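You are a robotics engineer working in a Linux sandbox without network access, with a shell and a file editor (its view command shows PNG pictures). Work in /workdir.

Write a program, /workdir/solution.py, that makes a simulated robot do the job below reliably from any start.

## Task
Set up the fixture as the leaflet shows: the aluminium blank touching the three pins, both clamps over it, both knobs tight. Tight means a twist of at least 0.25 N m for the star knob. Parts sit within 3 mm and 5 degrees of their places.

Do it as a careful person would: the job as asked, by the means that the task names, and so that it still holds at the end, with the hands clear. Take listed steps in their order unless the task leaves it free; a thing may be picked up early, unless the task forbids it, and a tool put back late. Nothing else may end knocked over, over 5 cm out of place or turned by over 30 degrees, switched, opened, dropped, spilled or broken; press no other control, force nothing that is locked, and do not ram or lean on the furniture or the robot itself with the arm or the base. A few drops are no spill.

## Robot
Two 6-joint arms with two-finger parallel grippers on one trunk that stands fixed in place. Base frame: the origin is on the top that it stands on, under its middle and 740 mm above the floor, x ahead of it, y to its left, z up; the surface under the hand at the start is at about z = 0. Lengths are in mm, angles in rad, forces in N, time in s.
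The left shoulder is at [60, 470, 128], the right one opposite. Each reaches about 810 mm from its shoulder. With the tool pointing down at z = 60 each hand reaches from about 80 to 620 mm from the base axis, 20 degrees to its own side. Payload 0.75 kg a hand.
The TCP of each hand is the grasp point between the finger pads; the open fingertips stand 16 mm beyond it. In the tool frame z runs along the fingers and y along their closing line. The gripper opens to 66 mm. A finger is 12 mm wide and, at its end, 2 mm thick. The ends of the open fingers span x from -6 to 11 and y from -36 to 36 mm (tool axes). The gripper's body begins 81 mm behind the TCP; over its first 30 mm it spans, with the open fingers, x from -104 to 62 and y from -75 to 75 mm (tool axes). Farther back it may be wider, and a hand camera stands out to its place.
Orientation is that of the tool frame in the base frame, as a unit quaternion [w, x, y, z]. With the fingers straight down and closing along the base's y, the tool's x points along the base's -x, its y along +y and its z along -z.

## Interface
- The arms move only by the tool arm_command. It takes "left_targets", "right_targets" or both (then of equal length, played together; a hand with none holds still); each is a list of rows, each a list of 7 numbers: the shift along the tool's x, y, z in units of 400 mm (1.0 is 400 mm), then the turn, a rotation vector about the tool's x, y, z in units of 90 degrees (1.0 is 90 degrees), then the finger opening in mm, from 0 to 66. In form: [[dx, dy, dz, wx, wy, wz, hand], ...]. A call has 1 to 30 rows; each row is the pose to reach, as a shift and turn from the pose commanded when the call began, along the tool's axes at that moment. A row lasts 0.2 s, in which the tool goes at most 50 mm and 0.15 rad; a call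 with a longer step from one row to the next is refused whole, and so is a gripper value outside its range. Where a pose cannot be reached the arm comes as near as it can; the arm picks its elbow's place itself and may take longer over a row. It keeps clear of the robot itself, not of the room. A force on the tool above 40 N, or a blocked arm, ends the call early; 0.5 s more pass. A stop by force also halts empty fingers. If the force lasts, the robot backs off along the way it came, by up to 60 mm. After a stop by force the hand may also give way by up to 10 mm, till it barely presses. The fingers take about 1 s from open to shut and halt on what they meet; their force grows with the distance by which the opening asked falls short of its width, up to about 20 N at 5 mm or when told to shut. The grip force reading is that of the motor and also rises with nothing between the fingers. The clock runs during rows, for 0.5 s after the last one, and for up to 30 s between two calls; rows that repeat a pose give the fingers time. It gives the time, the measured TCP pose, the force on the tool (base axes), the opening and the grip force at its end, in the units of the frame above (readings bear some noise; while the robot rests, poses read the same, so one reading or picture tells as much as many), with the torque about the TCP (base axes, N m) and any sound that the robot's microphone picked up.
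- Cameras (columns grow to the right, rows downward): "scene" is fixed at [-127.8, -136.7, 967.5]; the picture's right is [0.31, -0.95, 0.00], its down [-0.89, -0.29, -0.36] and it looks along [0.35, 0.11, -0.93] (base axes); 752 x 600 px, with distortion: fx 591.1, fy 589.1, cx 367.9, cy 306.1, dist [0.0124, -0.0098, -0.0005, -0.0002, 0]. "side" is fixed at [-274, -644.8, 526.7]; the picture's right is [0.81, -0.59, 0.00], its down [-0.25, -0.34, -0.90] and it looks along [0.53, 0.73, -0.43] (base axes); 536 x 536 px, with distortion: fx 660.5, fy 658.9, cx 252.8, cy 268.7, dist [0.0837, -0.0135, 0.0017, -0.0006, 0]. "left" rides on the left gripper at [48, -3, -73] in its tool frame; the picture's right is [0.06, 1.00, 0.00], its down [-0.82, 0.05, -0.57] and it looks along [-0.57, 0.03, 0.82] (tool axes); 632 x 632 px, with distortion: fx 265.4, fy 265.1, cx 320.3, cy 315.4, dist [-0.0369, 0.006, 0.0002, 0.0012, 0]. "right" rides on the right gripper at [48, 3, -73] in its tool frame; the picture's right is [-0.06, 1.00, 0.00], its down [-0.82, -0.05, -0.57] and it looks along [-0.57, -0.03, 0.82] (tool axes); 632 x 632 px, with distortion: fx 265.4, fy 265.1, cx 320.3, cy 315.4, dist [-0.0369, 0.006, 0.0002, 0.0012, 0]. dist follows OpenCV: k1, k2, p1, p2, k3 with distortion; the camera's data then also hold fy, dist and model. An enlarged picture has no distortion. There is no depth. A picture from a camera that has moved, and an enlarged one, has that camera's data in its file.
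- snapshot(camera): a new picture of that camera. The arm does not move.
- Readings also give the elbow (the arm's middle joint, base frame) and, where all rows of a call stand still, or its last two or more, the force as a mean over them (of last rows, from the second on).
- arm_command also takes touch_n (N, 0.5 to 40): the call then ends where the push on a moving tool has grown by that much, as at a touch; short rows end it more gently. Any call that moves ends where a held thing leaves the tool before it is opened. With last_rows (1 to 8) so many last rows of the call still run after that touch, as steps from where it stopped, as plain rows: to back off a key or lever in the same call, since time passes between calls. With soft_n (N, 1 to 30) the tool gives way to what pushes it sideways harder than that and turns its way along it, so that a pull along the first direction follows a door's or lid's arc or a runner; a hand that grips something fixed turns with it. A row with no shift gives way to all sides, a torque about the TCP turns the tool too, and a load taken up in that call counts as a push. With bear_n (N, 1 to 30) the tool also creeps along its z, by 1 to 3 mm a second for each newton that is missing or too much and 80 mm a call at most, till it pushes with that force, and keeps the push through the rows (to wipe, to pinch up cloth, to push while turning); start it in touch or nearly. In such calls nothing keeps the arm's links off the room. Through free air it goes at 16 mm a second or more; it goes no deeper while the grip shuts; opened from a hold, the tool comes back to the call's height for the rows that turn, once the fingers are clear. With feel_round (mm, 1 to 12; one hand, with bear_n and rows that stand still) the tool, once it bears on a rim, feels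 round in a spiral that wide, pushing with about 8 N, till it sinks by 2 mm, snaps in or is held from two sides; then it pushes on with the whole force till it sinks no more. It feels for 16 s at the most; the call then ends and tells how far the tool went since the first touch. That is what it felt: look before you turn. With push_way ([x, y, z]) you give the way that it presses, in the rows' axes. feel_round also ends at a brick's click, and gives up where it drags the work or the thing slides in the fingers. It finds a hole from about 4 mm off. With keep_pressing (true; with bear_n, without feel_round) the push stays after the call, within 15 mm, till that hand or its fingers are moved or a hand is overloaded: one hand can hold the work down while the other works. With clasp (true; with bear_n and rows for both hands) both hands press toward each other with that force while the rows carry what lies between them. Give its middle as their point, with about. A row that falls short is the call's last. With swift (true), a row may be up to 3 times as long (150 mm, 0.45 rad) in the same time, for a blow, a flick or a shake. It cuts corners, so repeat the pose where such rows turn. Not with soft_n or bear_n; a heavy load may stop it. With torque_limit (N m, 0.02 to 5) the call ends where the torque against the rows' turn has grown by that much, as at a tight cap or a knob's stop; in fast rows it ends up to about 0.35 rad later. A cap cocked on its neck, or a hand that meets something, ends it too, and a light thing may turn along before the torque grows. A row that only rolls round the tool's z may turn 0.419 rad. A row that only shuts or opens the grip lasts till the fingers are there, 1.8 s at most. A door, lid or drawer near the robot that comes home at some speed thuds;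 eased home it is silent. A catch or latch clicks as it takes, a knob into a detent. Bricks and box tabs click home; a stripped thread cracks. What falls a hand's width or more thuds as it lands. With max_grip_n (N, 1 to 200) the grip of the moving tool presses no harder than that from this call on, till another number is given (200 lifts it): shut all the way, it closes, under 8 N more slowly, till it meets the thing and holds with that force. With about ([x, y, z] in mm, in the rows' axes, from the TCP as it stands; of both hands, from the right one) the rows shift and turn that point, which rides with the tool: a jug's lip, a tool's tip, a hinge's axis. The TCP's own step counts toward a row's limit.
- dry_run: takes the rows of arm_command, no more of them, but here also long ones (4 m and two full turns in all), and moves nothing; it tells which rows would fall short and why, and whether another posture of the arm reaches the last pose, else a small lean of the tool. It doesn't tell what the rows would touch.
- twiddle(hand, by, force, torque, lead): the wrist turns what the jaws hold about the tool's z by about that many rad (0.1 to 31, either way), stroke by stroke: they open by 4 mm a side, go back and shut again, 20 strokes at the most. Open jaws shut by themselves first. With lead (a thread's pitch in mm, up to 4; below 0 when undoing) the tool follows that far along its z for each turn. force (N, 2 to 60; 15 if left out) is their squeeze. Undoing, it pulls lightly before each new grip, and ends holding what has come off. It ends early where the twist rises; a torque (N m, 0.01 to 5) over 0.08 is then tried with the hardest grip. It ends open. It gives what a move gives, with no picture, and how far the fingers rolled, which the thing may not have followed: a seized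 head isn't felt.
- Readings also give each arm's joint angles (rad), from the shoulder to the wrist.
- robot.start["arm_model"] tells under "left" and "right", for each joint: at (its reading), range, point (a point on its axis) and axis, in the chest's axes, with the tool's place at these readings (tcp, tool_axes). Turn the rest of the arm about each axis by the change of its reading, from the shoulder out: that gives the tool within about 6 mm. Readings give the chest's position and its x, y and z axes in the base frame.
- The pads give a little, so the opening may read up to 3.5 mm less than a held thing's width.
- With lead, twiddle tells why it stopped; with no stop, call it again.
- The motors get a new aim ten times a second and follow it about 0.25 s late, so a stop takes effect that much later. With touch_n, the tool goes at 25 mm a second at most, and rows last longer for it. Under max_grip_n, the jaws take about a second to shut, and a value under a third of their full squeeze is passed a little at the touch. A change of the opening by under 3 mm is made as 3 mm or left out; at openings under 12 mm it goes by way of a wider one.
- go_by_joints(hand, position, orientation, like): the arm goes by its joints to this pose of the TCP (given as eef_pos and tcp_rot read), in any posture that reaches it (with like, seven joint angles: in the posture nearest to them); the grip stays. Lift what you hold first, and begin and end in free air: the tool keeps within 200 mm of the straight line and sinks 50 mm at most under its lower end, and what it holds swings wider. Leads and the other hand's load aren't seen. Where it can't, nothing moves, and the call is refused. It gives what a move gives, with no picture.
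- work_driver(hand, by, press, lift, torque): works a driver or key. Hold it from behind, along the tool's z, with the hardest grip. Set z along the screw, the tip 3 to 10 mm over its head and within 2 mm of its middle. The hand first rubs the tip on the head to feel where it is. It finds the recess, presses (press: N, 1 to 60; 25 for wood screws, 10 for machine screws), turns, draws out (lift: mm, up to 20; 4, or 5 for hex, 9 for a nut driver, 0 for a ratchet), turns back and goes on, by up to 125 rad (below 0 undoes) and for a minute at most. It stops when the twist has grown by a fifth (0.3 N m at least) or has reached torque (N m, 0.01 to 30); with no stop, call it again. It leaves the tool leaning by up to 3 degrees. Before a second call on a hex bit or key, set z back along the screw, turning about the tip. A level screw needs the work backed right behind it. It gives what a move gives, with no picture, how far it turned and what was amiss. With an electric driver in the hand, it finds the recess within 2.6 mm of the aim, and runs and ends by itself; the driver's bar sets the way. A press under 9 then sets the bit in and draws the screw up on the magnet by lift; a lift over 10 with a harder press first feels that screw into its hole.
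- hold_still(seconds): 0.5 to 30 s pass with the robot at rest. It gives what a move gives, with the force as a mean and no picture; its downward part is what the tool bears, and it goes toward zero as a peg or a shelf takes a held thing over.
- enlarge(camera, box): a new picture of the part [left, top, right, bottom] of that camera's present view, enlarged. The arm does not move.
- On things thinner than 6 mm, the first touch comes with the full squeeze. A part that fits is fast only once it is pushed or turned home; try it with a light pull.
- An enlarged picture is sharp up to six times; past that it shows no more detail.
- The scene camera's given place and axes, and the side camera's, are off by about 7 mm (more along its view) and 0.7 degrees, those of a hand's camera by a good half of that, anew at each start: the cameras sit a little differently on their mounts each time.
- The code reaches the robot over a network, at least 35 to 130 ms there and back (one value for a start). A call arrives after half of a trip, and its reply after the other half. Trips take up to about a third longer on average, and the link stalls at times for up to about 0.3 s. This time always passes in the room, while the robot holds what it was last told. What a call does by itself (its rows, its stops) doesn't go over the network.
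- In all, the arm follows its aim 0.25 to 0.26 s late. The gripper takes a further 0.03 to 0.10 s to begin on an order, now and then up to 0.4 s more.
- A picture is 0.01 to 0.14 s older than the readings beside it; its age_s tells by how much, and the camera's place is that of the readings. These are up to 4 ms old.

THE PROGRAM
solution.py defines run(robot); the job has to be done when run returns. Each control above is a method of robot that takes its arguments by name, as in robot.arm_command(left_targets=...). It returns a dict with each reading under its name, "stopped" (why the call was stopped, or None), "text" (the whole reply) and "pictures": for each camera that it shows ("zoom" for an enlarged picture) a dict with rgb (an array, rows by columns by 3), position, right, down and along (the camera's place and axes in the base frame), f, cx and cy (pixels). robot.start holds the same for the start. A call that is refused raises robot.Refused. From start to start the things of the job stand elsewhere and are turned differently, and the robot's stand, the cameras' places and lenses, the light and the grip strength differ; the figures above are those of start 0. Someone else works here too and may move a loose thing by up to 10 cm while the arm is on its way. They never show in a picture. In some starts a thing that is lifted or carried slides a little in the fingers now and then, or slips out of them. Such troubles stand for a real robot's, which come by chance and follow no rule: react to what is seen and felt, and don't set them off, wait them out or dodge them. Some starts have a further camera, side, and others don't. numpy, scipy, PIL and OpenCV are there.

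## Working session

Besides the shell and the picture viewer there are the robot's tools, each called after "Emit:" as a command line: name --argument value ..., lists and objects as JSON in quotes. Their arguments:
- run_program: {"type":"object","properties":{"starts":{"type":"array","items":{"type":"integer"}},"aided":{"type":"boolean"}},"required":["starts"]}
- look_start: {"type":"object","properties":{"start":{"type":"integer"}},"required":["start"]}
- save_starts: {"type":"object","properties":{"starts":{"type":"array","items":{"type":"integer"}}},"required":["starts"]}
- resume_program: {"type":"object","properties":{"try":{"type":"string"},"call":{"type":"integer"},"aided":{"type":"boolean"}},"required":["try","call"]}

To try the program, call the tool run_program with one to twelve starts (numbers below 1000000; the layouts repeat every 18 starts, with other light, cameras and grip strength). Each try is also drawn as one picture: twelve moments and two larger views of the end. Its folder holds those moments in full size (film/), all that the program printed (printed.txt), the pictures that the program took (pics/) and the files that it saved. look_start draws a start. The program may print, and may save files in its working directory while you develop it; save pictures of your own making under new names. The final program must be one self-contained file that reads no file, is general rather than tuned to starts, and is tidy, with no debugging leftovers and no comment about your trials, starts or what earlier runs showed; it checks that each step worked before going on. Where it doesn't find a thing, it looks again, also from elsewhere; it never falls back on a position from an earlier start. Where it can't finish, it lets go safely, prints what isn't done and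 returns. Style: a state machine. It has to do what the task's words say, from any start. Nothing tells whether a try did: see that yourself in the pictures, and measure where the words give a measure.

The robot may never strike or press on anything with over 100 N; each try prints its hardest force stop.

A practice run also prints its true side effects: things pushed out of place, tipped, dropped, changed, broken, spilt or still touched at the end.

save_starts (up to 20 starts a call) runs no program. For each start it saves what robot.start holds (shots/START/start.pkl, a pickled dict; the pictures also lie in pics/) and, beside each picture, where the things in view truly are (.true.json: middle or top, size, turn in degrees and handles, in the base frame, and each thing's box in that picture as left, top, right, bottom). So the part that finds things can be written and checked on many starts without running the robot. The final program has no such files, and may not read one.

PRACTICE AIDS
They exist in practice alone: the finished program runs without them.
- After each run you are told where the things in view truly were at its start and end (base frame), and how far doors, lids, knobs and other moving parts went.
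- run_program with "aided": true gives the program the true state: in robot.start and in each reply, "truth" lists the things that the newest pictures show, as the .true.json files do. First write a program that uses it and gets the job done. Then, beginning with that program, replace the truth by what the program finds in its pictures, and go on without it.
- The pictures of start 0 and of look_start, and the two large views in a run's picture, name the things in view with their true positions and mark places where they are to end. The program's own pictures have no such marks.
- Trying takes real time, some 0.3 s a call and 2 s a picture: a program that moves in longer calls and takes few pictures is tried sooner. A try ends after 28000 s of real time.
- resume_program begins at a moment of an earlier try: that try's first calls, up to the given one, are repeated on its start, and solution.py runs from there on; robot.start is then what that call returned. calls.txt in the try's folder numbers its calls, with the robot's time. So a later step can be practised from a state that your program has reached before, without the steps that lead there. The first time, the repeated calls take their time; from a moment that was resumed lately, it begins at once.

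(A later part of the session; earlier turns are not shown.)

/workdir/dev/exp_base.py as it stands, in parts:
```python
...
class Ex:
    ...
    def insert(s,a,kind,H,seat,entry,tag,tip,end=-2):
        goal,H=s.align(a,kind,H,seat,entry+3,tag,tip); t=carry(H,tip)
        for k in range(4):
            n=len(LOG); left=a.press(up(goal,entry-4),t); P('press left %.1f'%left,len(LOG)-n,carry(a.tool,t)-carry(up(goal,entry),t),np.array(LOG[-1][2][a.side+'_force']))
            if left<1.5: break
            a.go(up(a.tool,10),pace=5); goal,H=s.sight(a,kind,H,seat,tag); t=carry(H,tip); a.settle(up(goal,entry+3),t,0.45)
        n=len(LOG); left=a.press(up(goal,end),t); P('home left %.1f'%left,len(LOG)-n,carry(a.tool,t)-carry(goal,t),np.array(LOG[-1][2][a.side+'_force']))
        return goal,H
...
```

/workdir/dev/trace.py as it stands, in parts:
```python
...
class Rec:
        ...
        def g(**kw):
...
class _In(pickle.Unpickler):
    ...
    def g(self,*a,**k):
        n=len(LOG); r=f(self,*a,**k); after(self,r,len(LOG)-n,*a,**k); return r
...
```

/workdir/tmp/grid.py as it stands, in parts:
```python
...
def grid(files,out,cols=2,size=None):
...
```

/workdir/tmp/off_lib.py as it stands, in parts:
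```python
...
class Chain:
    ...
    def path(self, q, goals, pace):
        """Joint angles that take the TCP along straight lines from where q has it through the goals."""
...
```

View /workdir/tmp/g.png

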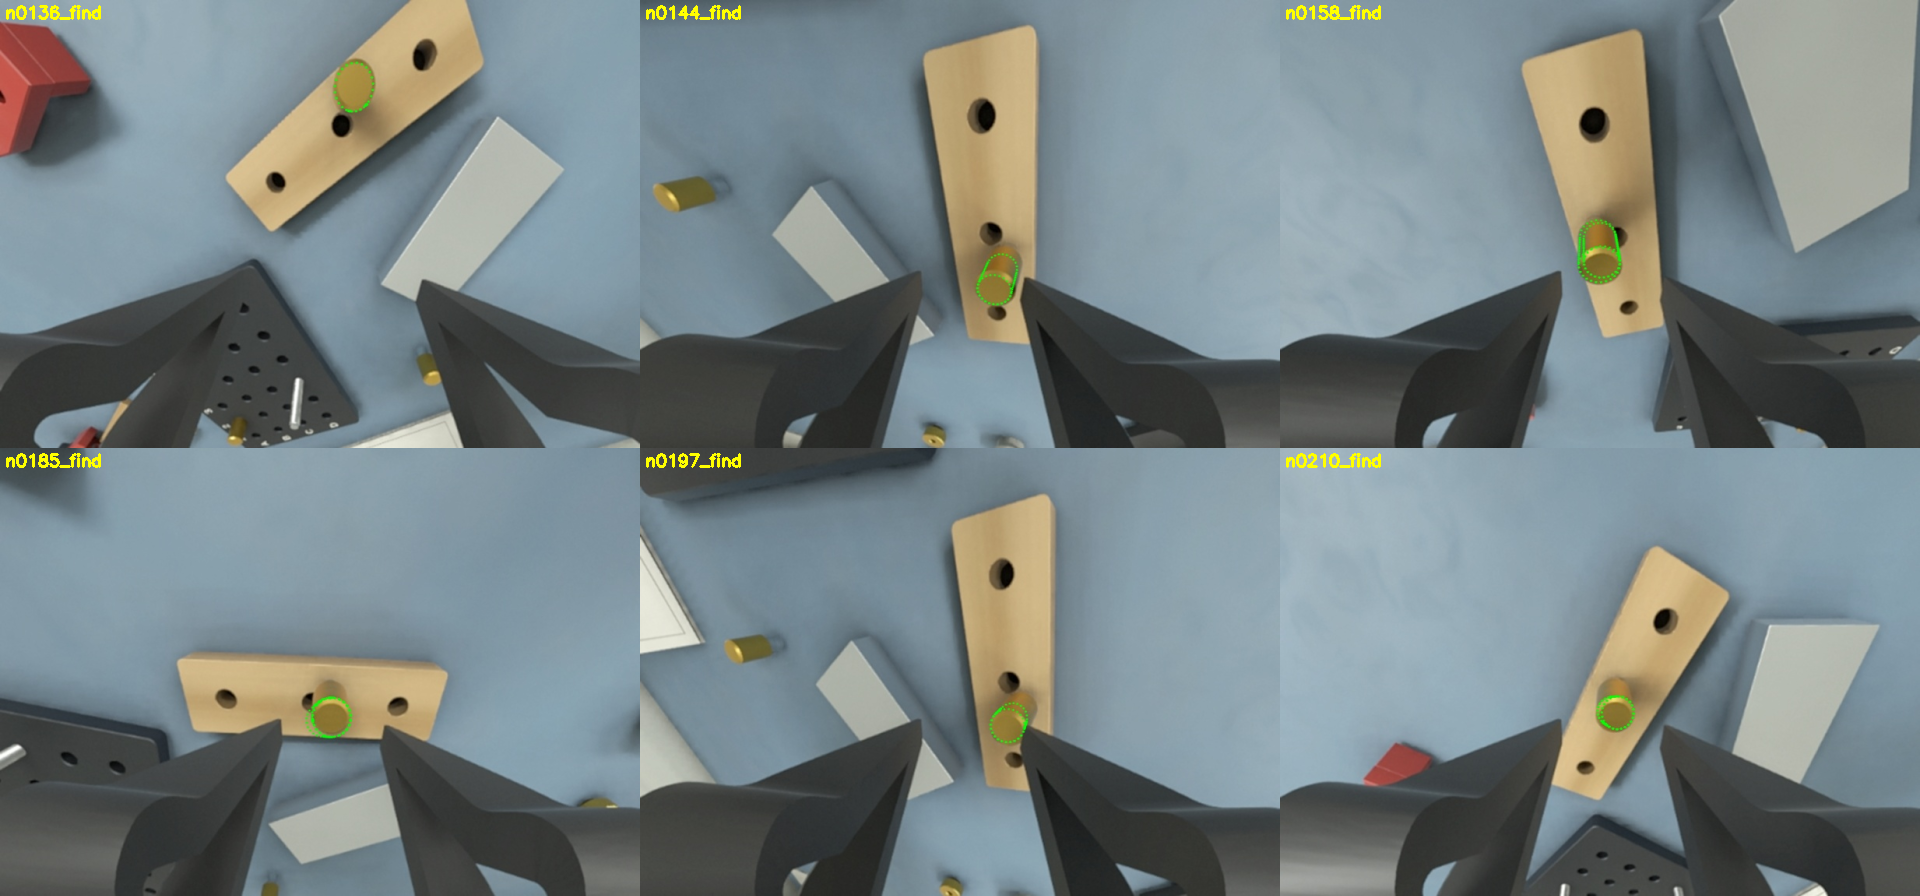

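```bash
cd /workdir && awk -F'[][]' '$2>=60 && $2<=330' runs/021_start14/out.txt | grep -v ' settle\| plate ' | cut -c1-200 | head -120
```

```text
[60]  press 9 [-0.3  0.3 -0.9] strain 0.0 F [-1.1 -6.9  0.6]
[63]  load 0.80 [ 1.4  1.4 -1.7 -0.   0.2  0. ] vs plan [ 2.2 -0.2 -1.7  0.1  0.3  0. ] w 14.7
[63] == SEAT pin in A2 right t=112
[64]  route [[84, -50, 70], [107, -85, 51], [130, -119, 68], [152, -153, 68], [152, -153, 68], [152, -153, 68], [152, -153, 68], [152, -153, 68], [152, -153, 68], [152, -153, 68], [152, -153, 68], [15
[66] !! DROPPED at [ 148.7 -142.1   76. ] row 12 of 31
[66] !! Stopped dropped on purpose
[66] == RECOVER pin in A2 right t=118
[68] == NEXT pin in A2 right t=121
[68] == LOCATE pin in A2 right t=121
[72]  parts pin [('upright', 138, -132, 41, 0.97, '')]
[72] == GRASP pin in A2 right t=125
[73]  plan right direct w 16 o 38 c 0 tilt 0 at [ 138.  -127.9   53.5] q [ 1.4  0.1  2.   0.   1.  -0.3] effort 0.0
[76]  parts pin [('upright', 138, -131, 41, 0.84, '')]
[85]  press 8 [ 0.2  0.2 -0.6] strain 0.0 F [-0.2  1.4  2.8]
[88]  load 0.98 [-0.2 -0.9  0.4  0.   0.   0. ] vs plan [-0.2 -0.1  0.6 -0.2  0.3  0.1] w 14.7
[88] == SEAT pin in A2 right t=149
[89]  route [[139, -129, 71], [141, -124, 71], [142, -119, 71], [144, -114, 71], [146, -109, 71], [148, -104, 71], [150, -99, 71], [152, -94, 71], [153, -92, 71]]
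[90] STOPPED stopped in row 15 (right hand): the held thing left the tool; the commanded pose is now the measured one
[90] !! Stopped stopped in row 15 (right hand): the held thing left the tool; the commanded pose is now the measured one
[90] == RECOVER pin in A2 right t=154
[92] == NEXT pin in A2 right t=156
[92] == LOCATE pin in A2 right t=156
[96]  parts pin [('upright', 152, -103, 41, 0.93, '')]
[96] == GRASP pin in A2 right t=160
[97]  plan right direct w 16 o 38 c 0 tilt 1 at [ 155.1 -100.7   53.2] q [1.3 0.2 1.9 0.1 1.  0.5] effort 0.0
[100]  parts pin [('upright', 151, -104, 41, 0.72, '')]
[109]  press 8 [-0.  -0.4 -0.5] strain 0.0 F [-0.2  0.   3.1]
[112]  load 1.00 [-0.2 -0.   0.9 -0.   0.1 -0. ] vs plan [-1.1 -0.1  0.9  0.1 -0.2 -0.1] w 14.7
[112] == SEAT pin in A2 right t=186
[113]  route [[153, -104, 71], [153, -103, 71], [153, -101, 71], [153, -100, 71], [153, -99, 71], [153, -98, 71], [153, -97, 71], [153, -96, 71], [153, -94, 71], [153, -93, 71], [153, -92, 71], [153, 
[115]  load 0.96 [-0.1 -0.2  0.2 -0.  -0.1 -0. ] vs plan [-1.3 -0.3  1.1  0.1 -0.3 -0.1] w 14.7
[118]  load 0.96 [ 0.1  0.  -0.1 -0.   0.1 -0. ] vs plan [-1.2 -0.2  1.   0.1 -0.2 -0.1] w 14.7
[121]  press 2 [-0.5  0.6  0.4] strain 0.0 F [1.2 0.1 2.5]
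[128]  press 7 [-0.5  0.4  1.5] strain 7.4 F [-3.5 -0.7 15.7]
[131] == VERIFY pin in A2 right t=212
[132]  seated pin in A2 0.76 share 0.84 [-0.6  0.5 -3.1  0.   0.2  0.1] z -16.1 False
[132] == GRASP pin in A2 right t=212
[133]  plan right direct w 16 o 38 c 0 tilt 0 at [152.5 -88.1  36.9] q [ 1.3  0.3  1.9  0.   1.  -1. ] effort 1.5
[136]  parts pin []
[136] !! Trouble the part is not where it was
[136] == RECOVER pin in A2 right t=219
[138] == NEXT pin in A2 right t=223
[138] == LOCATE pin in A2 right t=223
[142]  parts pin [('upright', 156, -92, 41, 0.7, '')]
[142] == GRASP pin in A2 right t=226
[143]  plan right direct w 16 o 38 c 0 tilt 1 at [156.3 -87.8  53. ] q [ 1.3  0.2  1.8  0.   1.  -0.3] effort 0.0
[146]  parts pin [('upright', 156, -97, 41, 0.4, '')]
[146] !! Trouble the part is not where it was
[146] == RECOVER pin in A2 right t=235
[148] == NEXT pin in A2 right t=238
[148] == LOCATE pin in A2 right t=238
[152]  parts pin [('upright', 156, -92, 41, 0.69, '')]
[152] == GRASP pin in A2 right t=241
[153]  plan right direct w 16 o 38 c 0 tilt 1 at [157.9 -88.9  52.9] q [1.3 0.2 1.9 0.  1.  0.2] effort 0.0
[156]  parts pin []
[156] !! Trouble the part is not where it was
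[156] == RECOVER pin in A2 right t=251
[158] == NEXT pin in A2 right t=254
[158] == LOCATE pin in A2 right t=254
[162]  parts pin [('upright', 156, -92, 41, 0.67, '')]
[162] == GRASP pin in A2 right t=257
[163]  plan right direct w 16 o 38 c 0 tilt 1 at [159.1 -90.4  52.9] q [1.3 0.2 1.9 0.  1.  0.8] effort 0.0
[166]  parts pin []
[166] !! Trouble the part is not where it was
[166] == RECOVER pin in A2 right t=267
[168] == NEXT pin in A2 right t=270
[168] == LOCATE pin in A2 right t=270
[172]  parts pin [('upright', 156, -91, 41, 0.59, '')]
[172] == LOCATE pin in A2 right t=273
[177]  parts pin [('upright', 468, 47, 24, 0.92, '')]
[177] == GRASP pin in A2 left t=285
[178]  plan left direct w 16 o 38 c 0 tilt 15 at [461.7  47.3  34.9] q [0.9 0.8 1.1 0.2 1.1 2.3] effort 0.9
[181]  parts pin [('upright', 469, 47, 24, 0.99, '')]
[193]  press 10 [ 0.5 -0.9 -1. ] strain 3.3 F [ 8.4 -9.7  0. ]
[200]  load 0.72 [-0.1  0.1  0.7  0.   0.   0. ] vs plan [-2.   0.   2.2 -0.  -0.1 -0.4] w 14.7
[200] == SEAT pin in A2 left t=320
[201]  route [[463, 47, 56], [413, 41, 93], [363, 35, 88], [313, 29, 71], [266, 7, 72], [221, -30, 71], [176, -68, 71], [153, -87, 71]]
[203]  route [[162, -85, 77], [153, -87, 71]]
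[204]  route [[163, -87, 77], [153, -87, 71]]
[206]  load 0.69 [ 0.2  0.1 -0.4 -0.  -0.   0. ] vs plan [-1.8  0.1  1.8 -0.  -0.1 -0.4] w 14.7
[215]  load 0.76 [ 1.6 -0.1 -3.1  0.   0.1 -0. ] vs plan [ 9.9 -0.   0.  -0.1 20.  -0.4] w 14.7
[221] STOPPED stopped in row 4 (left hand): the arm was blocked (hand on something outside); the commanded pose is now the m
[221] !! Stopped stopped in row 4 (left hand): the arm was blocked (hand on something outside); the commanded pose is now the measured one
[221] == RECOVER pin in A2 left t=352
[222] == RELAY pin in A2 left t=353
[223]  put down (array([110., 100.,   0.]), array([0., 0., 1.]))
[223]  route [[143, -88, 86], [148, -75, 70], [153, -61, 70], [158, -46, 70], [162, -32, 69], [167, -17, 69], [172, -3, 82], [177, 12, 99], [169, 22, 88], [161, 33, 79], [152, 44, 70], [144, 54, 70], 
[226]  load 0.92 [-1.5  0.   5.  -0.  -0.1 -0. ] vs plan [-0.7  0.   4.5  0.  -0.2 -0.4] w 14.7
[234]  press 6 [ 0.2 -0.1  3.1] strain 4.9 F [ 1.3 -1.7 13.1]
[237] == LOCATE pin in A2 left t=379
[241]  parts pin [('upright', 188, 176, 25, 0.9, ''), ('side', 88, 136, 8, 0.77, '')]
[241] == GRASP pin in A2 left t=384
[243]  put down (array([110.,  75.,   8.]), array([1., 0., 0.]))
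[243]  plan left relay w 16 o 38 c 0 tilt 0 at [ 89.5 134.6  18.5] q [ 1.5  0.2  2.1  0.   0.9 -0.5] effort 0.2
[246]  parts pin [('side', 89, 134, 7, 0.92, '')]
[261]  press 13 [ 0.2 -0.1 -0.4] strain 0.0 F [-0.3 -1.4  1.8]
[264]  load 1.00 [ 0.4  1.  -0.8  0.   0.  -0. ] vs plan [-0.7 -0.1 -1.   0.2 -0.5  0.3] w 14.7
[264] == RELAY pin in A2 left t=414
[265]  put down (array([110.,  75.,   8.]), array([1., 0., 0.]))
[265]  route [[89, 137, 46], [96, 124, 34], [103, 111, 34], [110, 99, 42]]
[267]  load 1.00 [ 0.  0.  0.  0.  0. -0.] vs plan [-0.7 -0.  -0.9  0.2 -0.5  0.3] w 14.7
[273]  press 3 [-0.1 -0.7  7.6] strain 4.9 F [-1.3  6.9 10.7]
[276] == LOCATE pin in A2 left t=429
[280]  parts pin [('upright', 188, 176, 25, 0.89, ''), ('side', 108, 99, 7, 0.88, '')]
[280] == GRASP pin in A2 left t=434
[282]  put down (array([110.,  75.,   8.]), array([1., 0., 0.]))
[282]  plan left relay w 16 o 38 c 0 tilt 0 at [108.   97.4  18.5] q [1.4 0.3 2.  0.  0.9 0.1] effort 0.0
[285]  parts pin [('side', 108, 99, 7, 0.87, '')]
[299]  press 13 [-0.3  0.2 -2. ] strain 0.0 F [-0.1 -1.4  2.8]
[302]  load 1.00 [-0.2 -1.5 -0.5 -0.  -0.   0. ] vs plan [-1.5  0.3 -1.  -0.  -0.   0. ] w 14.7
[302] == RELAY pin in A2 left t=462
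[303]  put down (array([110.,  75.,   8.]), array([1., 0., 0.]))
[303]  route [[106, 100, 36], [110, 99, 42]]
[305]  load 1.00 [-0.  -0.1  0.1  0.   0.  -0. ] vs plan [-1.5  0.2 -0.9 -0.  -0.   0. ] w 14.7
[314]  press 5 [-0.1 -0.3  7.8] strain 5.1 F [-2.2  2.3 14.5]
[317] == LOCATE pin in A2 left t=480
[321]  parts pin [('side', 112, 100, 6, 0.86, 'P')]
[321] == GRASP pin in A2 left t=484
[323]  put down (array([110.,  75.,   8.]), array([1., 0., 0.]))
[323]  plan left relay w 16 o 38 c 0 tilt 8 at [110.5  98.8  21.2] q [ 1.5  0.2  2.   0.2  0.9 -0.1] effort 0.1
```

```bash
cd /workdir && awk -F'[][]' '$2>=143 && $2<=260' runs/021_start8/out.txt | grep -v ' settle\| plate ' | cut -c1-180 | head -60; echo ......; awk -F'[][]' '$2>=385 && $2<=540' runs/021_start8/out.txt | grep -v ' plate ' | cut -c1-180 | head -70
```

```text
[143] !! DROPPED at [202.6 278.5  68.7] row 7 of 31
[143] !! Stopped dropped on purpose
[143] == RECOVER pin in A4 left t=231
[145] == NEXT pin in A4 left t=233
[145] == LOCATE pin in A4 left t=233
[149]  parts pin [('side', 210, 274, 7, 0.93, ''), ('upright', 151, 249, 24, 0.89, '')]
[149] == GRASP pin in A4 left t=238
[151]  put down (array([331.7, 307.5,   8. ]), array([1., 0., 0.]))
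[151]  plan left relay w 10 o 32 c 4 tilt 0 at [204.2 295.9  18.5] q [ 0.9 -0.1  2.5  0.   0.8 -2.8] effort 1.1
[155]  parts pin [('side', 210, 274, 6, 0.9, '')]
[168]  press 12 [-0.8  0.8 -1. ] strain 0.0 F [-0.7  0.2  1.5]
[172]  load 0.93 [ 1.6  0.3 -0.6 -0.   0.  -0.1] vs plan [ 1.8  0.   1.   0.  -0.  -0.1] w 8.6
[172] == RELAY pin in A4 left t=273
[173]  put down (array([331.7, 307.5,   8. ]), array([1., 0., 0.]))
[173]  route [[205, 297, 73], [214, 305, 73], [222, 313, 73], [230, 321, 71], [239, 329, 64], [247, 336, 49], [256, 344, 36], [264, 352, 36], [276, 344, 36], [289, 336, 36], [301, 
[176]  load 0.98 [ 0.1  0.1 -0.4 -0.   0.  -0. ] vs plan [ 1.9  0.1  0.6  0.   0.  -0.2] w 8.6
[183]  press 4 [ 1.  -0.5  6.6] strain 5.0 F [-2.9  0.6 20.5]
[186] == LOCATE pin in A4 left t=297
[190]  parts pin [('side', 310, 320, 7, 0.92, '')]
[190] == GRASP pin in A4 left t=301
[192]  put down (array([390., 320.,   0.]), array([0., 0., 1.]))
[192]  plan left relay w 16 o 38 c 0 tilt 33 at [299.8 323.7  18.2] q [ 0.8 -0.1  2.7  1.3  0.4  1.7] effort 4.5
[196]  parts pin [('side', 313, 319, 7, 0.95, '')]
[212]  press 14 [ 0.3 -1.3  2.6] strain 5.1 F [-16.    8.   22.3]
[213] STOPPED stopped in row 3 (left hand): the force on the tool passed its limit at 48 N (the readings are from after the 
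[213] !! Stopped stopped in row 3 (left hand): the force on the tool passed its limit at 48 N (the readings are from after the stop); the commanded pose is now the mea
[213] == RECOVER pin in A4 left t=338
[215] == NEXT pin in A4 left t=342
[215] == LOCATE pin in A4 left t=342
[219]  parts pin [('side', 310, 320, 7, 0.79, '')]
[219] == GRASP pin in A4 left t=348
[221]  put down (array([370., 320.,   0.]), array([0., 0., 1.]))
[221]  plan left relay w 16 o 38 c 0 tilt 47 at [303.1 320.6  21.5] q [ 0.8 -0.1  2.8  2.2  0.5 -2.4] effort 9.4
[225]  parts pin [('side', 318, 316, 9, 0.8, '')]
[225] == GRASP pin in A4 left t=363
[227]  put down (array([390., 320.,   0.]), array([0., 0., 1.]))
[227]  plan left relay w 16 o 38 c 0 tilt 32 at [327.6 312.8  20.6] q [ 0.4  0.4  1.8 -0.2  1.4  0.2] effort 2.4
[231]  parts pin [('side', 309, 320, 6, 0.89, '')]
[231] == GRASP pin in A4 left t=375
[233]  put down (array([370., 320.,   0.]), array([0., 0., 1.]))
[233]  plan left relay w 16 o 25 c 0 tilt 46 at [302.6 320.6  20.9] q [ 0.8 -0.1  2.8  2.2  0.5 -2.4] effort 8.7
[237]  parts pin [('side', 316, 318, 9, 0.83, '')]
[239]  parts pin [('side', 316, 317, 9, 0.81, '')]
[255]  press 15 [-0.1 -0.7  0.5] strain 5.2 F [-16.   9.  20.]
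[258]  load 0.87 [-1.1 -2.2 -2.3  0.  -0.1 -0. ] vs plan [ 4.   0.6  0.3 -0.6  0.  -0.5] w 14.4
[258] == RELAY pin in A4 left t=415
[259]  put down (array([370., 320.,   0.]), array([0., 0., 1.]))
[259]  route [[308, 320, 43], [314, 321, 55], [321, 321, 61], [328, 322, 56], [334, 322, 50], [341, 323, 59], [348, 323, 55], [354, 324, 48], [361, 325, 47], [368, 325, 48], [375, 
......
[386]  load 1.00 [-0.4 -0.2  0.4  0.1 -0.2  0. ] vs plan [-0.3  0.1 -0.2  0.1  0.3 -0.3] w 51.6
[386] == SEAT blank against the pins left t=603
[387]  route [[347, 214, 43], [352, 169, 43], [357, 125, 42], [362, 81, 72], [339, 51, 106], [315, 21, 89], [292, -9, 106], [280, -24, 82]]
[389] !! DROPPED at [363.6  76.4  82.1] row 12 of 31
[389] !! Stopped dropped on purpose
[389] == RECOVER blank against the pins left t=610
[391] == NEXT blank against the pins left t=612
[391] == LOCATE blank against the pins left t=612
[395]  parts blank [('upright', 360, 103, 20, 0.97, '')]
[395] == GRASP blank against the pins left t=616
[396]  plan left direct w 52 o 66.0 c 0 tilt 0 at [362.9 100.9  24.8] q [ 0.9  0.5  1.5  0.   1.1 -0.3] effort 0.2
[399]  parts blank [('upright', 360, 102, 20, 0.99, '')]
[400]  settle 1 [-0.2 -0.2 -1.5]
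[413]  press 13 [ 0.3 -0.1 -1.6] strain 0.0 F [ 0.4 -0.1  2.1]
[413]  settle 0 [ 0.3 -0.1 -0.6]
[416]  load 1.00 [-0.3  0.2  0.2 -0.3 -0.3  0. ] vs plan [-0.3  0.1 -1.4 -0.5 -0.3 -0.1] w 51.6
[416] == SEAT blank against the pins left t=642
[417]  route [[361, 104, 57], [341, 72, 88], [321, 40, 105], [301, 8, 104], [280, -24, 88]]
[418]  route [[282, -25, 87], [280, -24, 81]]
[420]  load 1.00 [ 0.   0.  -0.2  0.1  0.2 -0. ] vs plan [-0.3  0.1 -1.6 -0.4 -0.  -0.1] w 51.6
[421]  settle 1 [-0.2 -0.4  2. ]
[422]  load 1.00 [ 0. -0. -0. -0. -0.  0.] vs plan [-0.3  0.1 -1.6 -0.4 -0.  -0.1] w 51.6
[427]  settle 5 [0.1 0.7 0.1]
[431]  press 4 [ 0.3 -0.1 -1.5] strain 0.7 F [ 4.1 -8.9 -2.5]
[437]  press 6 [ 0.3 -0.4 -0.8] strain 0.0 F [-0.2 -0.3  2.7]
[445] == VERIFY blank against the pins left t=682
[446]  seated blank against the pins 1.00 share 1.00 [ 1.4 -0.6 -0.5  0.2  0.1 -0.2] z 9.5 False
[446] == GRASP blank against the pins left t=682
[447] dry right hand would fall short: row 6, 7 (row 6: the arm would meet the other arm; short by 94.0 mm and 0.017 rad; no clear posture reaches the last pose
[447]  plan right direct w 52 o 66.0 c 0 tilt 0 at [284.8 -28.   40.5] q [1.1 0.6 1.3 0.  1.2 1.2] effort 1.1
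[451]  parts blank [('upright', 280, -27, 36, 0.98, '')]
[452]  settle 1 [-0.1  0.4 -1.7]
[458]  press 6 [-0.1  0.  -0.1] strain 0.0 F [1.  0.7 2.2]
[458]  settle 0 [-0.1  0.   0.9]
[461]  load 0.99 [-0.  -0.1  0.1  0.1 -0.   0. ] vs plan [-0.1 -0.   0.2 -0.2 -0.   0.2] w 51.6
[461] == SEAT blank against the pins right t=708
[462]  route [[283, -28, 83], [281, -24, 82]]
[464]  load 1.00 [-0.  0.  0. -0.  0. -0.] vs plan [-0.1 -0.   0.3 -0.2 -0.   0.2] w 51.6
[467]  settle 3 [-0.  -0.3 -1.1]
[468]  load 1.00 [ 0.  0.  0. -0. -0.  0.] vs plan [-0.1  0.   0.3 -0.2 -0.   0.2] w 51.6
[470]  settle 2 [0.1 0.1 0.5]
[473]  press 3 [0.  0.5 0.2] strain 1.2 F [ 1.   0.1 -1. ]
[479]  press 6 [-1.   0.7 -0.7] strain 0.0 F [ 3.3  8.6 -0.7]
[487] == VERIFY blank against the pins right t=740
[488]  seated blank against the pins 1.00 share 1.00 [ 1.  -0.5 -0.7  0.3  0.  -0.3] z 9.3 False
[488] == GRASP blank against the pins right t=740
[489]  plan right direct w 52 o 66.0 c 0 tilt 0 at [284.6 -27.9  40.3] q [1.1 0.6 1.4 0.  1.2 1.2] effort 1.1
[493]  parts blank [('upright', 280, -27, 35, 0.98, '')]
[495]  settle 2 [-0.2  0.3 -0. ]
[504]  press 9 [-0.3 -1.2 -1.4] strain 0.0 F [-0.7 -2.1  1.4]
[505]  settle 1 [0.5 0.5 0.2]
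[508]  load 0.98 [-0.3  0.7 -0.1 -0.1 -0.  -0.1] vs plan [ 0.2  0.   0.2 -0.  -0.  -0.2] w 51.6
[508] == SEAT blank against the pins right t=764
[509]  route [[283, -28, 83], [281, -24, 82]]
[511]  load 1.00 [-0.  0.  0. -0.  0. -0.] vs plan [ 0.2  0.   0.2 -0.   0.  -0.2] w 51.6
[514]  settle 3 [ 0.2 -0.7 -0.7]
[515]  load 1.00 [ 0.  0.  0. -0. -0.  0.] vs plan [ 0.2  0.   0.2 -0.1 -0.  -0.2] w 51.6
[516]  settle 1 [ 0.4  0.1 -1.2]
[519]  press 3 [ 0.  -0.2 -0.7] strain 0.1 F [-0.4  1.6 -0.9]
[524]  press 5 [ 0.5 -0.1 -0.5] strain 0.0 F [ 1.7  3.7 -1. ]
[532] == VERIFY blank against the pins right t=794
[533]  seated blank against the pins 1.00 share 1.00 [ 1.3 -0.6 -0.7  0.2  0.  -0.3] z 9.3 False
[533] == GRASP blank against the pins right t=794
[534]  plan right direct w 52 o 66.0 c 0 tilt 0 at [284.9 -27.9  40.3] q [1.1 0.6 1.3 0.  1.2 1.2] effort 1.2
[538]  parts blank [('upright', 280, -27, 35, 0.97, '')]
[538]  settle 0 [0.1 0.5 0. ]
```

```bash
cd /workdir && grep 'seated blank' runs/021_start8/out.txt | cut -c1-130 | head -20; grep -h 'seated blank' runs/021_start{0,1,2,4,17}/out.txt runs/020_*/out.txt | cut -c1-130; python3 - <<'E'
import cv2,numpy as np,glob
fs=sorted(glob.glob('runs/021_start8/n*_seated_blank.jpg'))[:4]
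print(fs)
import sys; sys.path.insert(0,'tmp'); from grid import grid
grid(fs,'tmp/g.png',2,None)
E
```

```text
[446]  seated blank against the pins 1.00 share 1.00 [ 1.4 -0.6 -0.5  0.2  0.1 -0.2] z 9.5 False
[488]  seated blank against the pins 1.00 share 1.00 [ 1.  -0.5 -0.7  0.3  0.  -0.3] z 9.3 False
[533]  seated blank against the pins 1.00 share 1.00 [ 1.3 -0.6 -0.7  0.2  0.  -0.3] z 9.3 False
[575]  seated blank against the pins 1.00 share 1.00 [ 1.3 -0.5 -0.6  0.   0.2 -0.1] z 9.4 False
[622]  seated blank against the pins 1.00 share 1.00 [ 1.3 -0.7 -0.6  0.2  0.1 -0.1] z 9.4 False
[665]  seated blank against the pins 1.00 share 1.00 [ 1.3 -0.6 -0.6  0.1  0.1 -0.1] z 9.4 False
[706]  seated blank against the pins 1.00 share 1.00 [ 1.4  0.2 -0.7  0.2  0.1 -0.1] z 9.3 False
[750]  seated blank against the pins 1.00 share 1.00 [ 1.3 -0.6 -0.7  0.   0.1 -0.1] z 9.3 False
[792]  seated blank against the pins 1.00 share 1.00 [ 1.3 -0.7 -0.6  0.1  0.1 -0.1] z 9.4 False
[838]  seated blank against the pins 1.00 share 1.00 [ 1.2 -0.7 -0.7  0.1  0.1 -0.1] z 9.3 False
[880]  seated blank against the pins 1.00 share 1.00 [ 1.  -0.7 -0.7  0.2  0.1 -0.1] z 9.3 False
[931]  seated blank against the pins 1.00 share 1.00 [ 1.3 -0.7 -0.7  0.1  0.1 -0.1] z 9.3 False
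[982]  seated blank against the pins 1.00 share 1.00 [ 1.4 -0.6 -0.7  0.2  0.1 -0.1] z 9.3 False
[1029]  seated blank against the pins 1.00 share 1.00 [ 1.3 -0.6 -0.7  0.2  0.1 -0. ] z 9.3 False
[1070]  seated blank against the pins 1.00 share 1.00 [ 1.2 -0.7 -0.6  0.   0.2 -0.1] z 9.3 False
[1119]  seated blank against the pins 1.00 share 1.00 [ 1.2 -0.6 -0.7  0.2  0.1 -0.1] z 9.3 False
[1162]  seated blank against the pins 1.00 share 1.00 [ 1.3 -0.7 -0.7  0.2  0.1 -0.1] z 9.3 False
[364]  seated blank against the pins 1.00 share 1.00 [-0.2  0.6 -0.5  0.1 -0.   0.2] z 9.5 True
[793]  seated blank against the pins 0.99 share 1.00 [-0.1  0.8 -0.3 -0.2 -0.   0.1] z 9.7 True
[417]  seated blank against the pins 1.00 share 1.00 [ 0.3  0.4 -0.7  0.2 -0.2  0.1] z 9.3 True
[987]  seated blank against the pins 1.00 share 0.98 [ 0.5  0.5 -0.4 -0.  -0.  -0. ] z 9.6 True
[525]  seated blank against the pins 0.96 share 1.00 [-0.3 -0.4  0.4 -0.1  0.1 -0. ] z 10.4 True
[966]  seated blank against the pins 0.98 share 1.00 [-0.6 -0.1  1.1  0.2  0.   0. ] z 11.1 True
[387]  seated blank against the pins 0.99 share 1.00 [-0.4  0.6 -0.7  0.1  0.  -0.1] z 9.3 True
[285]  seated blank against the pins 1.00 share 1.00 [ 0.2  0.4 -0.8  0.2 -0.1 -0.2] z 9.2 True
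[817]  seated blank against the pins 1.00 share 0.98 [ 0.4  0.3 -0.6  0.   0.3 -0.2] z 9.4 True
[409]  seated blank against the pins 1.00 share 1.00 [-0.3 -0.4 -0.5 -0.1 -0.1 -0.1] z 9.5 True
[221]  seated blank against the pins 0.99 share 1.00 [ 0.3  0.7 -0.7  0.  -0.2  0.1] z 9.3 True
[581]  seated blank against the pins 1.00 share 0.99 [ 0.4  0.5 -0.2 -0.4 -0.4 -0.1] z 9.8 True
[453]  seated blank against the pins 0.99 share 1.00 [ 0.7 -0.3 -0.  -0.2 -0.  -0. ] z 10.0 True
[814]  seated blank against the pins 1.00 share 0.99 [ 0.4 -0.1 -0.6  0.  -0.5 -0.1] z 9.4 True
[234]  seated blank against the pins 1.00 share 0.99 [-0.2  0.7 -0.6 -0.2  0.2 -0.1] z 9.4 True
[817]  seated blank against the pins 1.00 share 0.99 [-0.1  0.7 -0.4 -0.5  0.1 -0.2] z 9.6 True
[214]  seated blank against the pins 1.00 share 1.00 [ 0.1  0.6 -0.8  0.2  0.   0. ] z 9.2 True
[576]  seated blank against the pins 1.00 share 0.98 [ 0.5  0.8 -0.6 -0.1 -0.  -0.1] z 9.4 True
['runs/021_start8/n0446_seated_blank.jpg', 'runs/021_start8/n0488_seated_blank.jpg', 'runs/021_start8/n0533_seated_blank.jpg', 'runs/021_start8/n0575_seated_blank.jpg']
```

View /workdir/tmp/g.png

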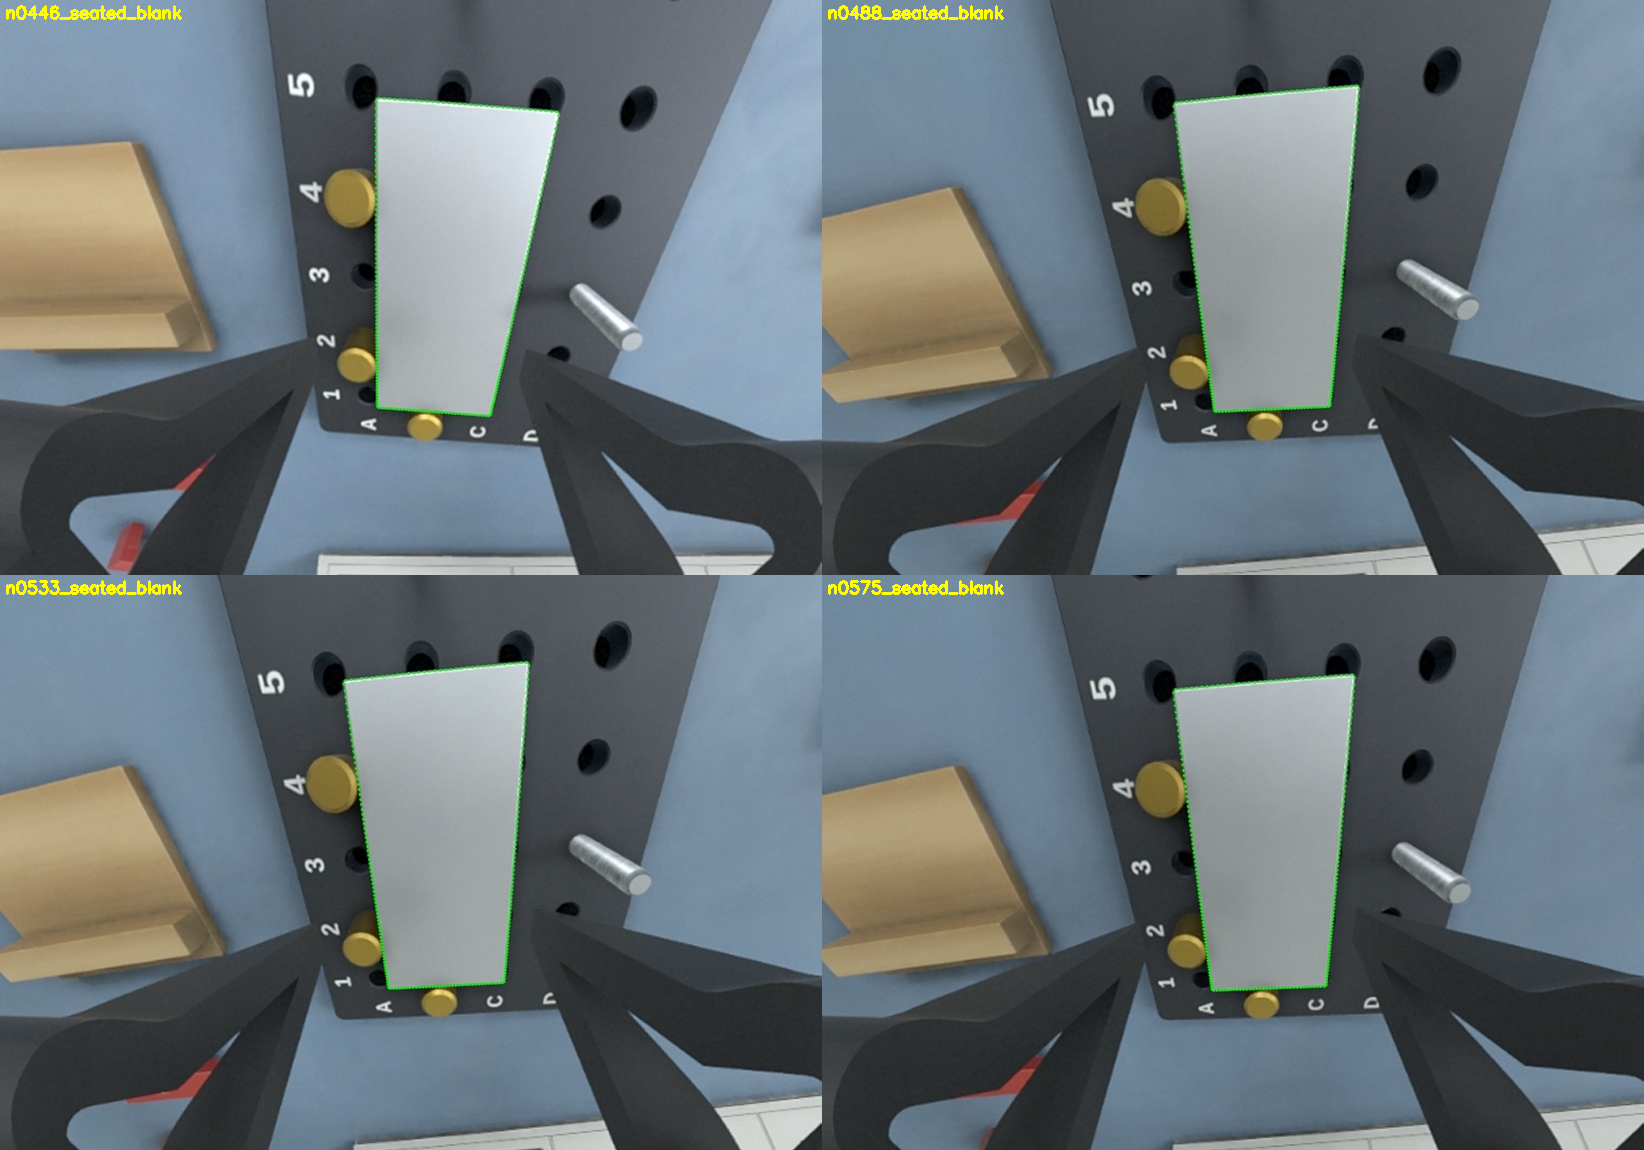

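```bash
cd /workdir && awk -F'[][]' '$2>=490 && $2<=520 || $2>=615' runs/021_start4/out.txt | grep -v ' settle\| plate \| roll\|fingers\|no plate' | cut -c1-190 | head -80
```

```text
[490]  plan right direct w 33 o 55 c 0 tilt 0 at [ 309.5 -293.9   25.8] q [ 0.6  0.1  2.2 -0.1  0.9 -1.1] effort 0.1
[493]  parts knob [('upright', 310, -294, 15, 0.91, '')]
[504]  press 10 [-0.1 -0.  -0.9] strain 0.0 F [0.3 1.  2.5]
[507]  load 0.61 [-0.8  1.   0.  -0.2 -2.3  0.5] vs plan [-1.6 -0.1 -1.6 -0.  -2.4  0.7] w 32.2
[507] == SEAT knob tight on D3 right t=797
[508]  route [[309, -295, 57], [306, -239, 81], [304, -182, 81], [302, -126, 81], [300, -70, 106], [299, -41, 106]]
[510] !! DROPPED at [ 310.3 -248.9   86.5] row 4 of 25
[510] !! Stopped dropped on purpose
[510] == RECOVER knob tight on D3 right t=802
[512] == NEXT knob tight on D3 right t=805
[512] == LOCATE knob tight on D3 right t=805
[516]  parts knob [('upright', 402, -164, 15, 0.94, '')]
[516] == GRASP knob tight on D3 right t=809
[517]  plan right direct w 33 o 55 c 0 tilt 0 at [ 402.4 -164.2   25.9] q [ 0.8  0.5  1.6 -0.   1.1  0. ] effort 0.0
[520]  parts knob [('upright', 402, -164, 15, 0.94, '')]
[618] STOPPED stopped in row 6 (right hand): the torque grew by the amount asked; the commanded pose is now the measured one
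[626] == VERIFY knob tight on D3 right t=986
[627]  seated knob tight on D3 0.35 share 0.03 [ 0.5 -0.3 -0.6  0.1 -0.1  8. ] z 31.4 True
[627] == NEXT knob tight on D3 right t=986
[627] == LOCATE knob tight on B6 right t=986
[627] == SURVEY knob tight on B6 right t=986
[645] == CALIBRATE knob tight on B6 left t=1022
[645] == NEXT knob tight on B6 left t=1022
[645] == LOCATE knob tight on B6 left t=1022
[645]  parts knob []
[645]  parts knob []
[645]  parts knob []
[645]  parts knob []
[645]  parts knob []
[645]  parts knob [('leaning', 525, 546, 17, 0.62, '')]
[645]  parts knob []
[645]  parts knob []
[649]  parts knob []
[649] == LOCATE knob tight on B6 left t=1029
[649] == SURVEY knob tight on B6 left t=1029
[675] == CALIBRATE knob tight on B6 right t=1072
[675] == NEXT knob tight on B6 right t=1072
[675] == LOCATE knob tight on B6 right t=1072
[675]  parts knob []
[675]  parts knob []
[675]  parts knob [('back', 259, 422, 6, 0.45, '')]
[675]  parts knob []
[675]  parts knob []
[675]  parts knob []
[675]  parts knob []
[675]  parts knob [('back', 291, -326, 6, 0.43, '')]
[675]  parts knob []
[675]  parts knob []
[675]  parts knob []
[675]  parts knob []
[679]  parts knob []
[679] == LOCATE knob tight on B6 left t=1079
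[684]  parts knob [('back', 289, -326, 5, 0.91, '')]
[684] == GRASP knob tight on B6 right t=1087
[684] !! Trouble there is no way to take the part to its place
[684] == RECOVER knob tight on B6 right t=1087
[686] == NEXT knob tight on B6 right t=1090
[686] == LOCATE knob tight on B6 right t=1090
[689]  parts knob [('back', 289, -327, 6, 0.86, '')]
[689] == GRASP knob tight on B6 right t=1091
[689] !! Trouble there is no way to take the part to its place
[689] == RECOVER knob tight on B6 right t=1091
[691] == NEXT knob tight on B6 right t=1095
[691] == LOCATE knob tight on B6 right t=1095
[694]  parts knob [('back', 289, -327, 6, 0.81, '')]
[694] == GRASP knob tight on B6 right t=1096
[694] !! Trouble there is no way to take the part to its place
[694] == RECOVER knob tight on B6 right t=1096
[696] == NEXT knob tight on B6 right t=1099
[696] == LOCATE knob tight on B6 right t=1099
[699]  parts knob [('back', 289, -326, 6, 0.77, '')]
[699] == GRASP knob tight on B6 right t=1101
[699] !! Trouble there is no way to take the part to its place
[699] == RECOVER knob tight on B6 right t=1101
[701] == NEXT knob tight on B6 right t=1104
[701] == LOCATE knob tight on B6 right t=1104
[704]  parts knob [('back', 289, -326, 5, 0.71, '')]
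[704] == GRASP knob tight on B6 right t=1105
[704] !! Trouble there is no way to take the part to its place
[704] == RECOVER knob tight on B6 right t=1105
```

```bash
cd /workdir && awk -F'[][]' '$2>=620 && $2<=662' runs/021_start0/out.txt | grep -v ' plate ' | cut -c1-170 | head -24; echo ....; awk -F'[][]' '$2>=155 && $2<=190' runs/021_start0/out.txt | grep -v ' plate \|parts pin \[\]' | cut -c1-170 | head -20; echo ....;  awk -F'[][]' '$2>=182 && $2<=240' runs/021_start1/out.txt | grep -v ' plate ' | cut -c1-170 | head -24; echo ....;  awk -F'[][]' '$2>=160 && $2<=330' runs/021_start2/out.txt | grep -v ' plate \|settle\|route\|== ' | cut -c1-170 | head -50
```

```text
[621]  parts knob [('upright', 455, -92, 15, 0.91, '')]
[621] == GRASP knob tight on B6 right t=983
[622]  plan right direct w 33 o 55 c 0 tilt 0 at [455.2 -92.4  25.9] q [ 0.8  0.8  1.   0.   1.3 -1.9] effort 0.6
[625]  parts knob [('upright', 455, -92, 15, 0.92, '')]
[627]  settle 2 [0.6 0.  1. ]
[639]  press 12 [1.5 1.1 3.9] strain 5.2 F [-1.4 -2.8  2.6]
[639] !! Trouble the fingers came down on something
[639] == RECOVER knob tight on B6 right t=1008
[641] == NEXT knob tight on B6 right t=1011
[641] == LOCATE knob tight on B6 right t=1011
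[645]  parts knob [('upright', 456, -92, 15, 0.84, '')]
[645] == GRASP knob tight on B6 right t=1016
[646]  plan right direct w 33 o 55 c 0 tilt 0 at [455.5 -92.2  25.9] q [ 0.8  0.8  1.   0.   1.3 -2.9] effort 0.9
[649]  parts knob [('upright', 455, -92, 15, 0.83, '')]
[649]  settle 0 [-0.7 -0.3  0.1]
[660]  press 11 [-0.4 -0.3 -0.3] strain 0.0 F [2.3 1.6 2.6]
[660]  settle 0 [-0.4 -0.3  0.7]
....
[156] == VERIFY pin in A4 left t=260
[157]  seated pin in A4 0.89 share 0.84 [-0.1  0.1 -0.6  0.  -0.4 -0. ] z -13.6 True
[157] == NEXT pin in A4 left t=260
[157] == LOCATE pin in B1 left t=260
[161] == LOCATE pin in B1 left t=267
[165] == LOCATE pin in B1 left t=271
[165] == SURVEY pin in B1 left t=271
[170]  no plate
[179]  no plate
[183]  no plate
[183] == CALIBRATE pin in B1 right t=307
[183] == NEXT pin in B1 right t=307
[183] == LOCATE pin in B1 right t=307
[183]  parts pin [('upright', 418, 195, 25, 0.72, ''), ('side', 337, 545, 8, 0.55, ''), ('upright', 326, 464, 25, 0.53, '')]
[183]  parts pin [('side', 426, 196, 8, 0.67, '')]
[183]  parts pin [('side', 425, 196, 8, 0.51, '')]
[183]  parts pin [('side', 425, 196, 8, 0.63, '')]
[187]  parts pin [('side', 428, 197, 8, 0.74, '')]
[187] == GRASP pin in B1 left t=314
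[189]  put down (array([431.7, 227.5,   8. ]), array([1., 0., 0.]))
....
[182]  put down (array([390., 220.,   0.]), array([0., 0., 1.]))
[182]  plan left relay w 16 o 38 c 0 tilt 33 at [353.5 114.8  18.2] q [1.  0.9 1.  0.2 1.8 1. ] effort 2.5
[185]  parts pin [('side', 354, 127, 7, 0.9, '')]
[188]  settle 3 [-0.2 -0.5 -0.1]
[208]  press 20 [0.4 0.2 1.5] strain 6.3 F [-5.9  8.6  9.1]
[211]  settle 3 [0.7 0.1 2.4]
[214]  load 0.40 [ 0.3  1.9 -2.4 -0.  -0.  -0. ] vs plan [-2.8 -4.1  2.7  1.6  0.4  0.6] w 14.6
[214] == RELAY pin in A4 left t=318
[215]  put down (array([390., 220.,   0.]), array([0., 0., 1.]))
[215]  route [[349, 116, 39], [342, 148, 45], [334, 180, 38], [326, 212, 41], [319, 244, 45], [315, 260, 46], [315, 260, 46], [315, 260, 46], [315, 260, 46], [315, 260, 4
[219] !! Trouble the part is not seen in the fingers
[219] == RECOVER pin in A4 left t=337
[220] == RELAY pin in A4 left t=339
[221]  put down (array([390., 220.,   0.]), array([0., 0., 1.]))
[221]  route [[379, 223, 90], [379, 224, 82]]
[223] !! Trouble the part is not seen in the fingers
[223] == RECOVER pin in A4 left t=341
[224] == RELAY pin in A4 left t=343
[225]  put down (array([390., 220.,   0.]), array([0., 0., 1.]))
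[225]  route [[379, 224, 87], [379, 224, 80]]
[227] !! Trouble the part is not seen in the fingers
[227] == RECOVER pin in A4 left t=345
[228] == RELAY pin in A4 left t=347
[229]  put down (array([390., 220.,   0.]), array([0., 0., 1.]))
....
[162]  parts pin [('side', 254, 3, 7, 0.81, '')]
[163] dry right hand would fall short: row 5, 6, 7 (row 5: the arm would meet the other arm; short by 5.0 mm and 0.017 rad; no clear posture reaches the last po
[164]  put down (array([ 411.7, -267.5,    8. ]), array([1., 0., 0.]))
[164]  plan right relay w 16 o 38 c 0 tilt 14 at [250.3   5.5  17.8] q [ 1.3  0.7  1.2 -0.3  1.3 -1.3] effort 2.5
[169]  parts pin [('side', 254, 2, 6, 0.84, '')]
[184]  press 12 [ 0.2 -0.1 -1.2] strain 0.0 F [-1.7 -6.4  0.9]
[187]  load 0.82 [-1.8 -0.2  2.7 -0.  -0.   0. ] vs plan [-2.8 -0.3  5.1  0.3 -0.1  0.4] w 14.7
[188]  put down (array([ 411.7, -227.5,    8. ]), array([1., 0., 0.]))
[191]  load 0.83 [-2.   0.2  3.4 -0.   0.  -0. ] vs plan [-4.8 -0.1  8.5  0.3 -0.1  0.4] w 14.7
[199]  press 6 [0.1 0.1 2.5] strain 4.7 F [-2.  -1.5 10.2]
[206]  parts pin [('side', 386, -242, 7, 0.83, '')]
[208]  put down (array([ 451.7, -247.5,    8. ]), array([1., 0., 0.]))
[208]  plan right relay w 16 o 38 c 0 tilt 0 at [ 388.1 -241.3   18.5] q [ 0.6  0.3  1.9 -0.   1.   0.1] effort 0.0
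[211]  parts pin [('side', 387, -242, 7, 0.94, '')]
[227]  press 14 [-0.3 -0.4 -0.6] strain 0.0 F [1.5 0.7 3.1]
[230]  load 0.94 [-0.2 -0.7 -0.8  0.   0.   0. ] vs plan [-1.  -0.1 -0.5  0.  -0.3 -0.4] w 14.7
[231]  put down (array([ 411.7, -267.5,    8. ]), array([1., 0., 0.]))
[233]  load 1.00 [-0.  -0.1  0.  -0.   0.   0. ] vs plan [-1.  -0.2 -0.5  0.  -0.3 -0.3] w 14.7
[240]  press 4 [ 1.3 -0.2  7.9] strain 4.2 F [-0.5 -1.8 13.1]
[247]  parts pin [('side', 391, -280, 7, 0.84, '')]
[249]  put down (array([ 410., -220.,    0.]), array([0., 0., 1.]))
[249]  plan right relay w 16 o 38 c 0 tilt 33 at [ 382.5 -286.3   18.3] q [0.3 0.1 2.4 1.1 0.4 2. ] effort 2.1
[253]  parts pin [('side', 393, -279, 7, 0.84, '')]
[270]  press 15 [ 2.  -0.2  2. ] strain 6.0 F [-18.4 -12.2  21.7]
[272] STOPPED stopped in row 3 (right hand): the force on the tool passed its limit at 44 N (the readings are from after the
[272] !! Stopped stopped in row 3 (right hand): the force on the tool passed its limit at 44 N (the readings are from after the stop); the commanded pose is now the me
[278]  parts pin [('side', 391, -279, 7, 0.88, '')]
[280]  put down (array([ 450., -300.,    0.]), array([0., 0., 1.]))
[280]  plan right relay w 16 o 38 c 0 tilt 33 at [ 382.9 -285.6   18.2] q [0.3 0.1 2.4 1.1 0.4 2. ] effort 2.0
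[283]  parts pin [('side', 393, -279, 7, 0.79, '')]
[298]  press 15 [1.2 0.1 2.3] strain 6.1 F [-12.   -7.6  14.9]
[301] STOPPED stopped in row 3 (right hand): the force on the tool passed its limit at 44 N (the readings are from after the
[301] !! Stopped stopped in row 3 (right hand): the force on the tool passed its limit at 44 N (the readings are from after the stop); the commanded pose is now the me
[307]  parts pin [('side', 391, -279, 7, 0.85, '')]
[309]  put down (array([ 410., -300.,    0.]), array([0., 0., 1.]))
[309]  plan right relay w 16 o 25 c 0 tilt 47 at [ 386.7 -283.9   21.2] q [ 0.4  0.1  2.5  2.3  0.4 -2.3] effort 7.9
[313]  parts pin [('side', 393, -279, 8, 0.75, '')]
[328]  press 12 [ 0.2 -0.1 -0.7] strain 0.0 F [0.1 0.6 4. ]
```

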